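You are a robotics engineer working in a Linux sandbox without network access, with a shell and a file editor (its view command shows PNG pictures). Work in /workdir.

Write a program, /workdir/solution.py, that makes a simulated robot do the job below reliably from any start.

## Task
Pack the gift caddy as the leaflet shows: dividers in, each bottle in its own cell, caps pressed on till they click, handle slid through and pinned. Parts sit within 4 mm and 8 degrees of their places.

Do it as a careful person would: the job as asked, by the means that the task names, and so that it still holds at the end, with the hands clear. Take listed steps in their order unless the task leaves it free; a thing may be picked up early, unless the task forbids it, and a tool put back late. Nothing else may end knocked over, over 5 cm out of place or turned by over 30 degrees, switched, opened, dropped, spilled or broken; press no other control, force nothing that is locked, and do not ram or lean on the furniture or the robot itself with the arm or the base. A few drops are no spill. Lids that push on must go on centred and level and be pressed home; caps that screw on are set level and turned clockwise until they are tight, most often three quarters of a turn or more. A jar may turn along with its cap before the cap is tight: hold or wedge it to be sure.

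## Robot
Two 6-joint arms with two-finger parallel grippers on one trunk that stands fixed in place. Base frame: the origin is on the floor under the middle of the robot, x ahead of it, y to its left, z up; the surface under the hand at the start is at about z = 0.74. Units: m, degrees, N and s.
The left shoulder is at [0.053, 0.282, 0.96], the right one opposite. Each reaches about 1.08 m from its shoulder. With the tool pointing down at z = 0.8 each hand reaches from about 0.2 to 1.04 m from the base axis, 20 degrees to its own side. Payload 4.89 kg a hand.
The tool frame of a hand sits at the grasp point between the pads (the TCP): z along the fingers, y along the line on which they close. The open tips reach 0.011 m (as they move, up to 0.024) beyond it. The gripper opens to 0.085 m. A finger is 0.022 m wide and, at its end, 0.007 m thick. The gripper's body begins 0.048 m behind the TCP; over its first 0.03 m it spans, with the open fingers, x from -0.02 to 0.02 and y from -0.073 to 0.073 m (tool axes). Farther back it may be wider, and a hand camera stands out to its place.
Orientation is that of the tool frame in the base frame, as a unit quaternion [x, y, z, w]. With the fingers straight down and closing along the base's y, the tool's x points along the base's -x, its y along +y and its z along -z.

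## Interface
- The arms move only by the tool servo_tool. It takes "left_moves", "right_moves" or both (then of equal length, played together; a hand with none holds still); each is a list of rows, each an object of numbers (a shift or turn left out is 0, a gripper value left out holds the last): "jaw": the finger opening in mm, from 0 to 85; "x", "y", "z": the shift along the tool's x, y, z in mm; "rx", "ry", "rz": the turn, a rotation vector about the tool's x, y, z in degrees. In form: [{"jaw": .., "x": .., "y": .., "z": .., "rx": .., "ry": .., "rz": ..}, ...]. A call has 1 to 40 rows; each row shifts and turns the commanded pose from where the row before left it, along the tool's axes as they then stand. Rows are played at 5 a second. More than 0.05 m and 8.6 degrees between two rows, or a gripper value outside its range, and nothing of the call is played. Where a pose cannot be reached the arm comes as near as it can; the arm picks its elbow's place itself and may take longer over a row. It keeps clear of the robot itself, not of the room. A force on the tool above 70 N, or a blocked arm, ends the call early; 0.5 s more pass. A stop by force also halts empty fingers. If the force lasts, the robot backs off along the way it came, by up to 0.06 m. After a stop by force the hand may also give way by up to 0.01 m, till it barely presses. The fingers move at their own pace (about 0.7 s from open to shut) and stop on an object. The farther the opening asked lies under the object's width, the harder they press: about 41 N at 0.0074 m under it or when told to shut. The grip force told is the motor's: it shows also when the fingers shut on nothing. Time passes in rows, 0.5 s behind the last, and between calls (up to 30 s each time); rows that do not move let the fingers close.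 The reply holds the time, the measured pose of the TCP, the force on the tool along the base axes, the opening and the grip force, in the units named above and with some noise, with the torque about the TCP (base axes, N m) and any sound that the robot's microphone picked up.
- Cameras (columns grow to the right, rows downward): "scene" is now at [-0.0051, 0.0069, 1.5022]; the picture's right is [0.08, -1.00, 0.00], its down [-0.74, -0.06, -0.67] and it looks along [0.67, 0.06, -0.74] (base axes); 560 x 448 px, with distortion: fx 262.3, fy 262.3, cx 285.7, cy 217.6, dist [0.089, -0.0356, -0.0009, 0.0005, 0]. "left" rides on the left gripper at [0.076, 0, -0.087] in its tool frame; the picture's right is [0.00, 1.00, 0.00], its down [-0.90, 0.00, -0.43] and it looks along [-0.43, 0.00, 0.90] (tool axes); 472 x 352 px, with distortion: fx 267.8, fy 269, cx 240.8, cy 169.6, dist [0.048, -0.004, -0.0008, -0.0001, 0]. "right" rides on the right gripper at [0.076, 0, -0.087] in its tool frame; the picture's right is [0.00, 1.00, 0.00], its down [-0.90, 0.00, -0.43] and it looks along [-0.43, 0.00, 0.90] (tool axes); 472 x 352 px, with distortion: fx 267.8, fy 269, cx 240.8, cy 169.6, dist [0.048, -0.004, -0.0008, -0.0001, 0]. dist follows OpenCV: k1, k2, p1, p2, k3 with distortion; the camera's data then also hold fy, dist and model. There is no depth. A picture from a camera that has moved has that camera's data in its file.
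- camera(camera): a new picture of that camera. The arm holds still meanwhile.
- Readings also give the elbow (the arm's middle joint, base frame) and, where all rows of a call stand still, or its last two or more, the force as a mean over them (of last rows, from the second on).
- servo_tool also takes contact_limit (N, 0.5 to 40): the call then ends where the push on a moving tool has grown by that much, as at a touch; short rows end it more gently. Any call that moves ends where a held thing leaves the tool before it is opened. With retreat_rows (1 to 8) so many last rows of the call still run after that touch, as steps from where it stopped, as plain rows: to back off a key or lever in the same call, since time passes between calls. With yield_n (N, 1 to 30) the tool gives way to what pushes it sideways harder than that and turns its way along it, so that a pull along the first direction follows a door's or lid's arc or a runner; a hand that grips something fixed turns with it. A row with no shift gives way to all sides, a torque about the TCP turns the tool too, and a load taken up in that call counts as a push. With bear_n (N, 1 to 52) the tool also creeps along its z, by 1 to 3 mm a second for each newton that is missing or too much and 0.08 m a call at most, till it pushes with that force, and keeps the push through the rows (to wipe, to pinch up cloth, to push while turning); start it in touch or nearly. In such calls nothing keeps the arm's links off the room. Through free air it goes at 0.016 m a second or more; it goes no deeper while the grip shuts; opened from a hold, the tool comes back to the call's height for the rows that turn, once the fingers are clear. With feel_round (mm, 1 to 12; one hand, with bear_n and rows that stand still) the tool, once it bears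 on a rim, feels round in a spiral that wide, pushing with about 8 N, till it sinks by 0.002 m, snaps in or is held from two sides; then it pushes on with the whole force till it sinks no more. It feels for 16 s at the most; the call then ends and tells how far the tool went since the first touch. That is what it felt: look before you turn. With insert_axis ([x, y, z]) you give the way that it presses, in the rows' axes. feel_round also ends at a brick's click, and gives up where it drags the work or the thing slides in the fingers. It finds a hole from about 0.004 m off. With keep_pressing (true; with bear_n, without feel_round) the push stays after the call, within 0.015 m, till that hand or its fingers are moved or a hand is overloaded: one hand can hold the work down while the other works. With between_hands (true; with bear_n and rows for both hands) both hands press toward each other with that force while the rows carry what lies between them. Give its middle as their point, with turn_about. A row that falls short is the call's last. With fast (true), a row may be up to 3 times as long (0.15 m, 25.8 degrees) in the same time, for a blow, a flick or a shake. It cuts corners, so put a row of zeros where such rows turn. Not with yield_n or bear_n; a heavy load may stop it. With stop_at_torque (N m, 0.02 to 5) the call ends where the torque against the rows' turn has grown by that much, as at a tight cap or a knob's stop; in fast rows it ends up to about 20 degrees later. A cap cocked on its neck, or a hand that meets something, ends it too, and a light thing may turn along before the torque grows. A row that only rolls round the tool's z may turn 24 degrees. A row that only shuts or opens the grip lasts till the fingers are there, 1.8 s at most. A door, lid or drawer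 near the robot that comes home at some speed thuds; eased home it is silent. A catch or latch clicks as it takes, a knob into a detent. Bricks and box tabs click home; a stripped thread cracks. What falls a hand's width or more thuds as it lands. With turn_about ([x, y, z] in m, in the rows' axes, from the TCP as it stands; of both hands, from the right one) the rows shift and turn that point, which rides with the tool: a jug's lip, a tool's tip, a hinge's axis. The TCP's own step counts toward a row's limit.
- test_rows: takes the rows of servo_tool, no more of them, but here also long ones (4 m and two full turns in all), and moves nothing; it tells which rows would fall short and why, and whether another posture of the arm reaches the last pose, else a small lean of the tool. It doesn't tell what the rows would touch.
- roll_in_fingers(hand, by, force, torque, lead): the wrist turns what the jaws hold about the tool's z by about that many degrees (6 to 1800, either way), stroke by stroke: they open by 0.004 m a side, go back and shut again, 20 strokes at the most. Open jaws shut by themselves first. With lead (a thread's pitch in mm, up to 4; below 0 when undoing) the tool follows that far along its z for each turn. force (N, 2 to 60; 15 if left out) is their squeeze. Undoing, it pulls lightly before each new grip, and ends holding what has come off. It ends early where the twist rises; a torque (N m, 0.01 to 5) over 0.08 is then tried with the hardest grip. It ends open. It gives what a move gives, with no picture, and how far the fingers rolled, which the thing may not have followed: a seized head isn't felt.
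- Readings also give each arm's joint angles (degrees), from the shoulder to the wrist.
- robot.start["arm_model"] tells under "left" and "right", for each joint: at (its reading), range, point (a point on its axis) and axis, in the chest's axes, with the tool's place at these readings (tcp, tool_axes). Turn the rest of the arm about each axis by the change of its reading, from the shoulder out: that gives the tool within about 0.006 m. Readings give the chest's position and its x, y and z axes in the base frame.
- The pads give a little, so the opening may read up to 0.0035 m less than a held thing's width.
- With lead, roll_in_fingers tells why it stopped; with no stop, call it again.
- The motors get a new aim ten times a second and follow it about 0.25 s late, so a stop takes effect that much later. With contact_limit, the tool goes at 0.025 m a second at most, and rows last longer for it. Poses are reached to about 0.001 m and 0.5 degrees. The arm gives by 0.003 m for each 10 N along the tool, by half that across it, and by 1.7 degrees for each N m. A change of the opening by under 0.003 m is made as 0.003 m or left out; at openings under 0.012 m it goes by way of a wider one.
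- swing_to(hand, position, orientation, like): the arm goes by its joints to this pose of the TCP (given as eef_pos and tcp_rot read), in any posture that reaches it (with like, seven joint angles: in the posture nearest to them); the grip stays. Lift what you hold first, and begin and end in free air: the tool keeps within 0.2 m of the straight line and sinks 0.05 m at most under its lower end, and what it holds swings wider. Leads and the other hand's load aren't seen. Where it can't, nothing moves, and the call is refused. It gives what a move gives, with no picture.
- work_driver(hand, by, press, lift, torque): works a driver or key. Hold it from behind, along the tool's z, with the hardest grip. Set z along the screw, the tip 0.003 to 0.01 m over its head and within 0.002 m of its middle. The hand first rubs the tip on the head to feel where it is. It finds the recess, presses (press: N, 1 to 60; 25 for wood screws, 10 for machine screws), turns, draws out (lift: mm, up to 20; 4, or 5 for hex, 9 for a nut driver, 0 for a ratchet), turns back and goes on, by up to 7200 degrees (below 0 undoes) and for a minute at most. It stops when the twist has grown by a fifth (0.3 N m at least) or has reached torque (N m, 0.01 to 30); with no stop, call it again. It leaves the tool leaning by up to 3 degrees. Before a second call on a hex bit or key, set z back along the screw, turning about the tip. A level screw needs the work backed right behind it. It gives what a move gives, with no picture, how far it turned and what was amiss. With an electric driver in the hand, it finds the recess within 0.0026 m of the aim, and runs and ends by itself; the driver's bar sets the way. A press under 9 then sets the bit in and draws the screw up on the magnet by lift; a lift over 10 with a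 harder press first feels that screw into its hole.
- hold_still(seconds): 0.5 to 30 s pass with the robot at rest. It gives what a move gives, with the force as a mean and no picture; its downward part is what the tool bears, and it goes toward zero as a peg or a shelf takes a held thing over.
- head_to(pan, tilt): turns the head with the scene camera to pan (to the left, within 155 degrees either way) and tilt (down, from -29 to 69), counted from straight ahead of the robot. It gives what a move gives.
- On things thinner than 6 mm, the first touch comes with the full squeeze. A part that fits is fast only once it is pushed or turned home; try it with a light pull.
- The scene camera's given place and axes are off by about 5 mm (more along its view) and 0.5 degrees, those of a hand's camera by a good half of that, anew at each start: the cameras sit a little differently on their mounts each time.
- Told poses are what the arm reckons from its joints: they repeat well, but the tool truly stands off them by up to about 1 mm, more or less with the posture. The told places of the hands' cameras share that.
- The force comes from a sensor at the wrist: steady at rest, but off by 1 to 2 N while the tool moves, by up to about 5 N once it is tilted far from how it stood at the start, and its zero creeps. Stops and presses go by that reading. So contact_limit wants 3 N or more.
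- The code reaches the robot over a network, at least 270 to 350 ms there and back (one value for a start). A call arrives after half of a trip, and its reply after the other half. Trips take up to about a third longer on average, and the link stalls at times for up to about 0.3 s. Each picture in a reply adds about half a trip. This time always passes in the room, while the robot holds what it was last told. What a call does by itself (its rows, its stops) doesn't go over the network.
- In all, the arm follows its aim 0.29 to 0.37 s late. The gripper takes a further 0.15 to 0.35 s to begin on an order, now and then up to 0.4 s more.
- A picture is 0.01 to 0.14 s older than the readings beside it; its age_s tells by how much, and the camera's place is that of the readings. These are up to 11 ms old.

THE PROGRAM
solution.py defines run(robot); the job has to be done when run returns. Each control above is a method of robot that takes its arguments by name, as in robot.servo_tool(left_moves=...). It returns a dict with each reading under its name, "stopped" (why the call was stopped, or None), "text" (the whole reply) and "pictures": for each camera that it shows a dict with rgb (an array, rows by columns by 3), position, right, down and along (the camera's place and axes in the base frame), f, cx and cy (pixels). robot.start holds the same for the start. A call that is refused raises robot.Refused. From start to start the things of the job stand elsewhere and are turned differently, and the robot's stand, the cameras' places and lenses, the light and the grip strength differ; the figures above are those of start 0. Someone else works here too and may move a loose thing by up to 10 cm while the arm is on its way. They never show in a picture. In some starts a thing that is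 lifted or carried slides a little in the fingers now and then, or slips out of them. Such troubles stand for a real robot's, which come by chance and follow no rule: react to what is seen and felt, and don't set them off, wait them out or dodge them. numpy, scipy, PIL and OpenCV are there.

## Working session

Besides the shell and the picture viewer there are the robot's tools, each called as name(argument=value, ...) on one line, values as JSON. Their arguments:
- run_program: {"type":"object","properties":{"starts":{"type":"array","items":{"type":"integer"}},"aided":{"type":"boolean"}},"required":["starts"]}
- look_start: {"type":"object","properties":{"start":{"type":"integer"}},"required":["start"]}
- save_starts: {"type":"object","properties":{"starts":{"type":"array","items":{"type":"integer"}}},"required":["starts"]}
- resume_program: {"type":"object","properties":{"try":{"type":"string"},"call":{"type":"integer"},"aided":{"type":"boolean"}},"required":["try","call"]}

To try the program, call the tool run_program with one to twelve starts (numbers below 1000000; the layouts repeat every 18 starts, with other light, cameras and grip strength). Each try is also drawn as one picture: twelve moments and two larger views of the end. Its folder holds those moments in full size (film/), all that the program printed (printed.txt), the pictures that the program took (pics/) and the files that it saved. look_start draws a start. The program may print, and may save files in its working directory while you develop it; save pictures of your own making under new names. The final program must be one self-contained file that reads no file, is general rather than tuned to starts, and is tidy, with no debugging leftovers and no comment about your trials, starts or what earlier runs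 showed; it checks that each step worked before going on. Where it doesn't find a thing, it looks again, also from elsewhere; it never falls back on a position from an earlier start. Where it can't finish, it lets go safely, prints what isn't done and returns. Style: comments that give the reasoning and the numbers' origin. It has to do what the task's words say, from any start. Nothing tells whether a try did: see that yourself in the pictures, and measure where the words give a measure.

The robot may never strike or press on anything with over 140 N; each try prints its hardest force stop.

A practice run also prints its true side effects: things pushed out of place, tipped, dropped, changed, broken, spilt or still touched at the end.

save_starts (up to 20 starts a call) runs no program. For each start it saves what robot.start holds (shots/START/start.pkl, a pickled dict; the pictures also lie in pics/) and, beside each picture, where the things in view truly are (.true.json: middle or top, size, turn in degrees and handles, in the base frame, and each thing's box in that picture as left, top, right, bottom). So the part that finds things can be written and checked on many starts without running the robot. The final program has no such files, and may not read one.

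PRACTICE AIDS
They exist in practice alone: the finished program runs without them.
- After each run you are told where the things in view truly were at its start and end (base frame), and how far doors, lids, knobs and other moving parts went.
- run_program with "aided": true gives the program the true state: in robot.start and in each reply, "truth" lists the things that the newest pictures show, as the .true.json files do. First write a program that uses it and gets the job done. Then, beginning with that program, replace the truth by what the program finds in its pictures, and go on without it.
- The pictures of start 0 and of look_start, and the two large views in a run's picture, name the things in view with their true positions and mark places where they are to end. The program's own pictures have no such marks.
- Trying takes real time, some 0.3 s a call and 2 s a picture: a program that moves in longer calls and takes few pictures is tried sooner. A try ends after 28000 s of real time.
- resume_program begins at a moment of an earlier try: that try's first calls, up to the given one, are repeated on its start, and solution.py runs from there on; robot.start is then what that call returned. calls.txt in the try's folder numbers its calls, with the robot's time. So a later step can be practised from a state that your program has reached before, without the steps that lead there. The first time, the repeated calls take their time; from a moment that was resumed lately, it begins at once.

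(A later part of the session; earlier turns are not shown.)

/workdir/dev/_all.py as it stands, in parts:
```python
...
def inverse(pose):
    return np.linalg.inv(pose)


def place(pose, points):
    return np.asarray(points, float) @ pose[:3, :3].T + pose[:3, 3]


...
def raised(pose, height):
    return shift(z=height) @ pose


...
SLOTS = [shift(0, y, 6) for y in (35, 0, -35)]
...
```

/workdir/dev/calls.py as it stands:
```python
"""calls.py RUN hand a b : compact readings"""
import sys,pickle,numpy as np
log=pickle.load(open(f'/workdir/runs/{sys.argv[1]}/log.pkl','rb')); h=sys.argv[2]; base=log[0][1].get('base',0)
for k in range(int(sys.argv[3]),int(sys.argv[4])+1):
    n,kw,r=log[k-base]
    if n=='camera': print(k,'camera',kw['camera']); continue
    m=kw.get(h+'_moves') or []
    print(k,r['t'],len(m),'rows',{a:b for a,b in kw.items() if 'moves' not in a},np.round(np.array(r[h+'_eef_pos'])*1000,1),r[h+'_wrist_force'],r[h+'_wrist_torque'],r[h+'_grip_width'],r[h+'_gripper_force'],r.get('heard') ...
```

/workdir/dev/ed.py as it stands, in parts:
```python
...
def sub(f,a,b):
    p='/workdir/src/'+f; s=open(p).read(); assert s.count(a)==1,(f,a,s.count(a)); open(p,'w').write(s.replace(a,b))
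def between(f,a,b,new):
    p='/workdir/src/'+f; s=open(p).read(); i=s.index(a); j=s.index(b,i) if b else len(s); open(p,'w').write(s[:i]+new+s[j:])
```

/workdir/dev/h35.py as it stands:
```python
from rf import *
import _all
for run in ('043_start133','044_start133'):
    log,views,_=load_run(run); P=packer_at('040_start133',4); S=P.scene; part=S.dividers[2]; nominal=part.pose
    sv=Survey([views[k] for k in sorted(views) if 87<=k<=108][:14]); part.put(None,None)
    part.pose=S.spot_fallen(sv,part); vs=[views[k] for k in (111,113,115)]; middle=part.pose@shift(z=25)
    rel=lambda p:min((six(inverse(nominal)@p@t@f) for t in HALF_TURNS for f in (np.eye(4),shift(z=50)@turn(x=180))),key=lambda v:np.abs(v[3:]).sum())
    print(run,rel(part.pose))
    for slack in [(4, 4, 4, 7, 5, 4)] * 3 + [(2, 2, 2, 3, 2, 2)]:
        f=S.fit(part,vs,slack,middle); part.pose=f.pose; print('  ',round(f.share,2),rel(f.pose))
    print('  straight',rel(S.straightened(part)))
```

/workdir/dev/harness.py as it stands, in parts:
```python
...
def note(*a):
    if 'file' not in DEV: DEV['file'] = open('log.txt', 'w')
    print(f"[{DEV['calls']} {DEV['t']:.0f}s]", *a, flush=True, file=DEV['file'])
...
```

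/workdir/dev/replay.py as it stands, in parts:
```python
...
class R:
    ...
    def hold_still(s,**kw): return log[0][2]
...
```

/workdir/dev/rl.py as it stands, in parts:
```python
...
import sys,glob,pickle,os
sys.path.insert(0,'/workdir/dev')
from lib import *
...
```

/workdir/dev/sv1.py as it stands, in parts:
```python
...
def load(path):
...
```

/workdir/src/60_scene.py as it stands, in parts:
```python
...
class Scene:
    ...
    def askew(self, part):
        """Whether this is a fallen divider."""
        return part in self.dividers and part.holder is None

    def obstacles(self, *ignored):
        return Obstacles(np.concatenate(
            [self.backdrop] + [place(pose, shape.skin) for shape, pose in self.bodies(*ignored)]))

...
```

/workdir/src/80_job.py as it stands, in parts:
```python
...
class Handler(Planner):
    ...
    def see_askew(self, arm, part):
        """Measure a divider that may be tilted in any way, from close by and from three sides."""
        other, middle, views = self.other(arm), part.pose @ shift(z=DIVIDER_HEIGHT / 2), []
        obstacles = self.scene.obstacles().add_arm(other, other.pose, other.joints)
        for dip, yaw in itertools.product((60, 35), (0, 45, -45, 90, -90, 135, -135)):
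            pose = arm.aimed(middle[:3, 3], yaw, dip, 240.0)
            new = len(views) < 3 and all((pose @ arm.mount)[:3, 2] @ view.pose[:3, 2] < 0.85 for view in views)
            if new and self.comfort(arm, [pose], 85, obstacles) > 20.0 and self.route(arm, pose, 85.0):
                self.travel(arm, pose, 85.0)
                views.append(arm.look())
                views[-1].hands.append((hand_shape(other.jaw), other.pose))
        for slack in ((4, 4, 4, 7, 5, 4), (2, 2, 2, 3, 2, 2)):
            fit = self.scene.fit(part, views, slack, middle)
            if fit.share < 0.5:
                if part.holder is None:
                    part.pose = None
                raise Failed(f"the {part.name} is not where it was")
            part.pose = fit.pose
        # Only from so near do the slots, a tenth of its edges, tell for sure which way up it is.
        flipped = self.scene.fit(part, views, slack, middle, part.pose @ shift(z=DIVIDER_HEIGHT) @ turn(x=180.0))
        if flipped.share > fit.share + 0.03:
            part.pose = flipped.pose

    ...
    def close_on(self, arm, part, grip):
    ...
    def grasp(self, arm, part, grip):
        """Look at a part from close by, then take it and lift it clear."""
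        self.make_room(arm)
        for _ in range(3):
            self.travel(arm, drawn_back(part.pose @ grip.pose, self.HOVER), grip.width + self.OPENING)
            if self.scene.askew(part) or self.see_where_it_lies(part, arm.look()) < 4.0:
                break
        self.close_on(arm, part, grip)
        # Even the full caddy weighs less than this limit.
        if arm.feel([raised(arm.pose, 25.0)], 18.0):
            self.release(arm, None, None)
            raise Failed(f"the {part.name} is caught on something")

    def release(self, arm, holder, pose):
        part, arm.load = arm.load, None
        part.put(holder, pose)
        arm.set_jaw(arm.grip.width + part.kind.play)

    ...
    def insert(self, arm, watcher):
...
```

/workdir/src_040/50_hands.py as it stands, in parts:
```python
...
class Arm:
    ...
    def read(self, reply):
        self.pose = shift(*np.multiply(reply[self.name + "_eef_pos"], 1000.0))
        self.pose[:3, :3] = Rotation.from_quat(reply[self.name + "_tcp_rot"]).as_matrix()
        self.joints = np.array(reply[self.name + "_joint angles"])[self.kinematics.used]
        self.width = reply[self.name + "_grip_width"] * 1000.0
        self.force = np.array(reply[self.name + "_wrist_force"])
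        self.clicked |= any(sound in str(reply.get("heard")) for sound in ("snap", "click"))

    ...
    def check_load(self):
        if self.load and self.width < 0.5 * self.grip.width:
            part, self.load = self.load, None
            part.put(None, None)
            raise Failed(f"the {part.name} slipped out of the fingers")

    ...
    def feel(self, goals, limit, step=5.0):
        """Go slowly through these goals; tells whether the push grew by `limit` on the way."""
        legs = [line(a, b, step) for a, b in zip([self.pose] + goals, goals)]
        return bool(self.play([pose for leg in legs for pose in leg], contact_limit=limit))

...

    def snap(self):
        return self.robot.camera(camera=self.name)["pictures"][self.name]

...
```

```bash
cd /workdir; grep -h "def line" -A14 src/*.py; cat > /tmp/e4.py <<'E'
import sys; sys.path.insert(0,'/workdir/dev')
from ed import *
sub('50_hands.py','''    def snap(self):''','''    def weigh(self):
        """What the hand bears at rest, in N, counted from the sensor's creeping zero."""
        reply = self.robot.hold_still(seconds=0.5)
        self.read(reply)
        self.check_load()
        return -reply[self.name + "_mean force"][2]

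    def snap(self):''')
sub('60_scene.py','''    def obstacles(self, *ignored):''','''    def straightened(self, divider):
        """A divider's pose, or if it leans with a corner in one of the rack's slots, that in line with the slot."""
        for slot in SLOTS if self.rack.pose is not None else ():
            local = inverse(self.rack.pose @ slot) @ divider.pose
            x, y, z = min(place(local, divider.kind.shape.corners), key=lambda corner: corner[2])
            # The slots are up to 140 mm long and 14 deep.
            if abs(x) < 75.0 and abs(y) < 7.0 and z < 11.0 and abs(local[1, 1]) > 0.85:
                righting = Rotation.align_vectors([(0, local[1, 1], 0)], [local[:3, 1]])[0].as_matrix()
                local[:3, :3], local[1, 3] = righting @ local[:3, :3], 0.0
                return self.rack.pose @ slot @ local
        return divider.pose

    def obstacles(self, *ignored):''')
sub('80_job.py','for slack in ((4, 4, 4, 7, 5, 4), (2, 2, 2, 3, 2, 2)):','for slack in [(4, 4, 4, 7, 5, 4)] * 3 + [(2, 2, 2, 3, 2, 2)]:')
sub('80_job.py','''        self.close_on(arm, part, grip)
        # Even the full caddy weighs less than this limit.
        if arm.feel([raised(arm.pose, 25.0)], 18.0):
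            self.release(arm, None, None)
''','''        divider, fallen = part in self.scene.dividers, self.scene.askew(part)
        bare = arm.weigh() if divider else None
        self.close_on(arm, part, grip)
        if fallen:
            arm.feel([self.scene.straightened(part) @ inverse(arm.hold)], 8.0, 2.0)
        taken = arm.pose
        # Even the full caddy weighs less than 18 N.  A divider (0.2 N) that jams lifts the rack (3 N) along.
        if arm.feel([raised(taken, 25.0)], 18.0) or divider and arm.weigh() > bare + 1.3:
            arm.feel([taken], 8.0)
            self.release(arm, None, None)
''')
E
python3 /tmp/e4.py; cd dev; sed -i 's/for k in (111,113,115)/for k in (28,30,32)/; s/87<=k<=108/4<=k<=26/' h35.py; python3 h35.py
```

```text
def line(a, b, step, long_way=False):
    """Poses from a straight to b, `step` apart (a degree counts 4 mm), slower at both ends."""
    swing, roll = swing_and_roll(a, b)
    if long_way:
        roll -= math.copysign(360.0, roll)
    way = b[:3, 3] - a[:3, 3]
    length = max(np.linalg.norm(way), 4.0 * math.hypot(np.linalg.norm(swing), roll))
    count = max(math.ceil(length / step), 1)
    shares = np.minimum((np.arange(count + 1) + 0.5) / count, 1.0)
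    return [shift(*(a[:3, 3] + share * way)) @ turn(*(swing * share)) @ shift(*-a[:3, 3]) @ a
            @ turn(z=roll * share) for share in shares]


def rows_through(start, poses):
    """Rows of servo_tool that lead from `start` through these poses."""
043_start133 [ 14.94   3.05   9.93  -2.04 -10.48   1.06]
   0.8 [ 16.11   0.32   8.54  -5.69 -11.63   0.63]
   0.8 [ 16.12   0.32   8.53  -5.69 -11.64   0.63]
   0.8 [ 16.12   0.32   8.53  -5.69 -11.64   0.63]
   0.8 [ 16.12   0.32   8.53  -5.69 -11.64   0.63]
  straight [ 16.11  -0.     8.29  -0.   -11.65   0.  ]
044_start133 [ 13.9    5.16  15.47   3.77 -10.31   0.65]
   0.61 [ 14.95   1.11  13.25  -3.52 -11.66   1.03]
   0.9 [ 16.25   0.22   8.58  -5.73 -11.79   0.64]
   0.9 [ 16.25   0.22   8.57  -5.73 -11.79   0.64]
   0.9 [ 16.25   0.22   8.57  -5.73 -11.79   0.64]
  straight [ 16.25  -0.     8.57   0.   -11.8   -0.  ]
```

```bash
cd /workdir && cat > /tmp/e5.py <<'E'
import sys; sys.path.insert(0,'/workdir/dev')
from ed import *
sub('50_hands.py','''        return -reply[self.name + "_mean force"][2]''','''        note("  weigh", -reply[self.name + "_mean force"][2])  #dev
        return -reply[self.name + "_mean force"][2]''')
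E
python3 /tmp/e5.py; python3 dev/resume.py 040_start133 4 call=83 lost=4 dev/x_stop.py
```

```text
2474 lines
resume 040_start133 call 83
```

resume_program(try="040_start133", call=83)

```text
start 133: the program ran to its end; ended at 313 s after 57 calls; force stops 0; side effects: none; picture: runs/045_start133/film.png
truly, at the start (base frame, m): gift caddy middle [0.881, -0.169, 0.825], turned -11.0 degrees; long divider middle [0.657, 0.335, 0.771], turned -109.0 degrees; short divider middle [0.624, 0.347, 0.771], turned -109.0 degrees; short divider middle [0.591, 0.358, 0.771], turned -109.0 degrees; purple soy miniature middle [0.896, 0.053, 0.802], turned 22.0 degrees; red chilli oil miniature middle [0.825, -0.328, 0.802], turned 110.0 degrees; yellow sesame oil miniature middle [0.605, 0.106, 0.802], turned 171.0 degrees; blue vinegar miniature middle [0.555, -0.16, 0.802], turned 119.0 degrees; green pepper oil miniature middle [0.89, -0.058, 0.802], turned -150.0 degrees; white rice wine miniature middle [0.732, -0.225, 0.802], turned -63.0 degrees; caddy handle middle [0.788, 0.438, 0.748], turned -108.0 degrees; handle pin middle [0.903, 0.452, 0.749], turned 1.0 degrees; gift cap middle [0.603, 0.004, 0.75], turned 158.0 degrees; gift cap middle [0.763, 0.021, 0.75], turned 88.0 degrees; gift cap middle [0.62, 0.177, 0.75], turned -178.0 degrees; gift cap middle [0.716, 0.037, 0.75], turned 129.0 degrees
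truly, at the end (base frame, m): gift caddy middle [0.699, -0.06, 0.825], turned -16.0 degrees; long divider middle [0.7, -0.06, 0.773], turned 164.0 degrees; short divider middle [0.677, -0.053, 0.773], turned 74.0 degrees; short divider middle [0.722, -0.066, 0.773], turned -106.0 degrees; purple soy miniature middle [0.896, 0.053, 0.802], turned 22.0 degrees; red chilli oil miniature middle [0.825, -0.328, 0.802], turned 110.0 degrees; yellow sesame oil miniature middle [0.605, 0.106, 0.802], turned 171.0 degrees; blue vinegar miniature middle [0.555, -0.16, 0.802], turned 119.0 degrees; green pepper oil miniature middle [0.89, -0.058, 0.802], turned -150.0 degrees; white rice wine miniature middle [0.732, -0.225, 0.802], turned -63.0 degrees; caddy handle middle [0.788, 0.438, 0.748], turned -108.0 degrees; handle pin middle [0.903, 0.452, 0.749], turned 1.0 degrees; gift cap middle [0.603, 0.004, 0.75], turned 158.0 degrees; gift cap middle [0.763, 0.021, 0.75], turned 88.0 degrees; gift cap middle [0.62, 0.177, 0.75], turned -178.0 degrees; gift cap middle [0.716, 0.037, 0.75], turned 129.0 degrees
Setback: the short divider is not to be seen.
```

```bash
cd /workdir && d=$(ls -d runs/*_start133 | tail -1); echo $d; grep -v "spot\|travel\| fit[0-9]* \(cap\|[a-z]* bottle\|pin\|handle\) " $d/log.txt | cut -c1-120 | sed -n 3,24p; python3 dev/calls.py $(basename $d) left 116 124
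```

```text
runs/045_start133
[109 230s]     fit1 caddy 0.90/2266 moved [-0.7  0.4  0.   0.   0.  -0.2] spread [0. 0. 0. 0. 0. 0.]
[109 230s]     fit2 rack 0.96/785 moved [-0.   0.4  0.   0.   0.   0.1] spread [0.1 0.1 0.  0.  0.  0.1]
[109 230s]   plate 0.07 -0.3 400 [586.6 370.8 786.6]
[109 230s]     fit17 short divider 0.63/709 moved [-1.3 -4.8  1.  -4.7  1.9  0.4] spread [0.2 0.1 0.4 0.4 0.6 0.2]
[109 230s]     fit18 short divider 0.60/601 moved [-0.8 -1.3  5.7  3.2 -2.8 -0.6] spread [0.2 0.2 0.5 0.4 0.6 0.2]
[109 230s]     fit19 short divider 0.67/804 moved [-0.1 -4.4 -0.2 -5.6 -0.5 -1.1] spread [0.2 0.1 0.4 0.4 0.5 0.2]
[109 230s]     fit20 short divider 0.58/593 moved [-0.1  0.   0.4  0.  -0.1  0. ] spread [0.2 0.1 0.5 0.4 0.6 0.2]
[109 230s] survey: missing []
[115 254s]     fit45 short divider 0.58/439 moved [ 4.2 -1.4  2.5 -7.8  0.3  0.6] spread [0.2 0.1 0.2 0.3 0.4 0.1]
[115 254s]     fit46 short divider 0.67/466 moved [-5.1 -0.  -3.8 -2.   3.3 -2.1] spread [0.1 0.1 0.2 0.2 0.3 0.2]
[115 254s]     fit47 short divider 0.89/540 moved [ 1.9 -2.  -5.9  0.7 -4.5  2.3] spread [0.1 0.1 0.2 0.3 0.3 0.1]
[115 254s]     fit48 short divider 0.90/539 moved [ 0.  0. -0.  0. -0.  0.] spread [0.1 0.1 0.2 0.3 0.3 0.1]
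[115 254s]     fit49 short divider 0.79/513 moved [-0.  0. -0.  0.  0.  0.] spread [0.1 0.1 0.2 0.3 0.3 0.1]
[115 254s] plan short divider 4.7 left
[117 261s]   weigh -0.15
[120 266s]   grasp [ 0.3 -0.5 -0.1  0.1 -0.2  0.2] w 4.1 [-0.5  0.  -0.3]
[123 274s]   weigh 0.76
[124 278s] lookouts 41
[127 282s]     fit50 caddy 0.94/572 moved [ 0.7  0.1 -0.3 -0.   0.   0. ] spread [0.2 0.2 0.2 0.1 0.1 0.1]
[127 282s]     fit51 caddy 0.97/448 moved [-0.1  0.8 -1.2  0.1  0.1  0. ] spread [0.2 0.2 0.2 0.1 0.1 0.1]
[127 282s]     fit52 short divider 0.80/266 moved [-0.   0.1 -0.6 -0.  -0.1  0.1] spread [0.1 0.1 0.1 0.1 0.1 0.1]
[127 282s]     fit53 short divider 0.81/269 moved [-0.3 -0.   2.2 -0.1 -0.6  0.1] spread [0.2 0.1 0.1 0.2 0.2 0.2]
116 259.4 13 rows {'fast': True} [593.  399.  870.6] [0.2, 0.4, 0.0] [-0.03, 0.05, 0.04] 0.0204 0.1  
117 260.7 0 rows {'seconds': 0.5} [593.  399.  870.7] [0.0, 0.2, 0.1] [0.01, 0.01, 0.06] 0.0204 0.1  
118 262.2 3 rows {'fast': True} [594.9 398.  844.3] [-0.2, 0.0, -0.5] [-0.03, 0.0, 0.07] 0.0204 0.1  
119 264.8 8 rows {'contact_limit': 10.0} [597.5 396.6 811.9] [0.2, -0.4, 0.0] [0.06, 0.06, 0.03] 0.0204 0.0  
120 266.5 1 rows {} [598.2 396.9 812.1] [-0.5, 0.0, -0.3] [0.02, 0.08, -0.01] 0.0041 19.2  
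121 270.2 14 rows {'contact_limit': 8.0} [602.5 395.9 812.2] [-0.3, 0.0, 0.0] [-0.02, 0.03, 0.05] 0.0041 19.4  
122 272.3 6 rows {'contact_limit': 18.0} [602.8 395.6 837. ] [-0.2, -0.4, -0.5] [0.05, 0.01, 0.04] 0.0041 19.1  
123 273.6 0 rows {'seconds': 0.5} [602.8 395.6 836.9] [0.3, -0.4, -0.7] [0.04, 0.06, 0.02] 0.0041 19.4  
124 278.2 18 rows {'fast': True} [730.3 -39.4 982.9] [0.1, 0.1, -0.1] [0.01, 0.03, 0.06] 0.0041 19.2  
```

```bash
cd /workdir; cat > dev/lifts2.py <<'E'
import glob,pickle,numpy as np
np.set_printoptions(suppress=True,precision=2,linewidth=200)
rows=[]
for f in sorted(glob.glob('/workdir/runs/0[23][237]*/readings.pkl')):
    log=[(n,kw,r) for n,kw,r in pickle.load(open(f,'rb')) if 'left_eef_pos' in r and n!='camera']
    lifts=[];hy=[]
    for i,(n,kw,r) in enumerate(log):
        h='left' if 'left_moves' in kw else 'right'; F=lambda k:np.array(log[k][2][h+'_wrist_force'])
        if kw.get('contact_limit')==18.0 and round(r[h+'_grip_width']*1000)==4: lifts.append(F(i-4)[2]-F(i)[2])
        if kw.get('contact_limit')==8.0 and r[h+'_grip_width']<0.001 and log[i-1][1].get('fast'):
            j=next((k for k in range(i,len(log)) if log[k][1].get('fast')),None)
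            if j: hy.append(F(i-1)[2]-F(j)[2])
    if len(lifts)>=3 and len(hy)>=4: rows.append((np.mean(lifts),np.std(lifts),np.mean(hy),np.std(hy)))
rows=np.array(sorted(rows)); print(rows.T); print(np.corrcoef(rows[:,0],rows[:,2])[0,1])
E
python3 dev/lifts2.py
```

```text
[[0.23 0.37 0.37 0.5  0.53 0.53 0.63 0.63 0.63 0.7  0.7  0.73 0.73 0.73 0.77 0.77 0.8  0.83 0.87 0.87 0.9  0.9  0.93 0.93 1.   1.   1.   1.   1.03 1.03 1.03 1.13 1.43]
 [0.29 0.21 0.39 0.22 0.21 0.29 0.61 0.09 0.69 0.33 0.08 0.17 0.39 0.62 0.09 0.12 0.51 0.39 0.19 0.41 0.08 0.33 0.17 0.31 0.14 0.22 0.24 0.33 0.17 0.25 0.25 0.34 0.45]
 [0.6  0.3  0.58 0.64 0.47 0.55 0.62 0.52 0.68 0.83 0.63 0.15 0.52 0.38 0.85 0.52 0.9  0.53 1.   0.4  0.68 0.2  0.5  0.92 0.68 0.53 0.47 0.82 0.4  0.9  0.93 0.72 0.4 ]
 [0.34 0.28 0.61 0.32 0.72 0.25 0.28 0.3  0.27 0.3  0.33 0.29 0.48 0.29 0.39 0.12 0.52 0.3  0.25 0.25 0.29 0.55 0.41 0.41 0.28 0.47 0.58 0.47 0.36 0.45 0.62 0.53 0.52]]
0.13683472794046947
```

```bash
cd /workdir && cat > /tmp/e6.py <<'E'
import sys; sys.path.insert(0,'/workdir/dev')
from ed import *
between('50_hands.py','    def weigh(self):','    def snap(self):','')
between('80_job.py','        divider, fallen = part in','            arm.feel([taken], 8.0)','''        bare, fallen = arm.force[2], self.scene.askew(part)
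        self.close_on(arm, part, grip)
        if fallen:
            arm.feel([self.scene.straightened(part) @ inverse(arm.hold)], 8.0, 2.0)
        taken = arm.pose
        # Even the full caddy weighs less than this limit.
        caught = arm.feel([raised(taken, 25.0)], 18.0)
        # A free divider reads as 1.8 N at most; jammed in its slot, it lifts the rack (3 N) along.
        if caught or part in self.scene.dividers and bare - arm.force[2] > 2.3:
''')
E
python3 /tmp/e6.py; grep -n "def grasp" -A24 src/80_job.py; python3 dev/build.py final && python3 dev/lint.py; diff <(cat final_040.py) solution.py | grep -c '^[<>]'; cp solution.py final_046.py; rm -rf src_046; cp -r src src_046
```

```text
122:    def grasp(self, arm, part, grip):
123-        """Look at a part from close by, then take it and lift it clear."""
124-        self.make_room(arm)
125-        for _ in range(3):
126-            self.travel(arm, drawn_back(part.pose @ grip.pose, self.HOVER), grip.width + self.OPENING)
127-            if self.scene.askew(part) or self.see_where_it_lies(part, arm.look()) < 4.0:
128-                break
129-        bare, fallen = arm.force[2], self.scene.askew(part)
130-        self.close_on(arm, part, grip)
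131-        if fallen:
132-            arm.feel([self.scene.straightened(part) @ inverse(arm.hold)], 8.0, 2.0)
133-        taken = arm.pose
134-        # Even the full caddy weighs less than this limit.
135-        caught = arm.feel([raised(taken, 25.0)], 18.0)
136-        # A free divider reads as 1.8 N at most; jammed in its slot, it lifts the rack (3 N) along.
137-        if caught or part in self.scene.dividers and bare - arm.force[2] > 2.3:
138-            arm.feel([taken], 8.0)
139-            self.release(arm, None, None)
140-            raise Failed(f"the {part.name} is caught on something")
141-
142-    def release(self, arm, holder, pose):
143-        part, arm.load = arm.load, None
144-        part.put(holder, pose)
145-        arm.set_jaw(arm.grip.width + part.kind.play)
146-
2355 lines
[]
max line 119 trailing ws 0
81
```

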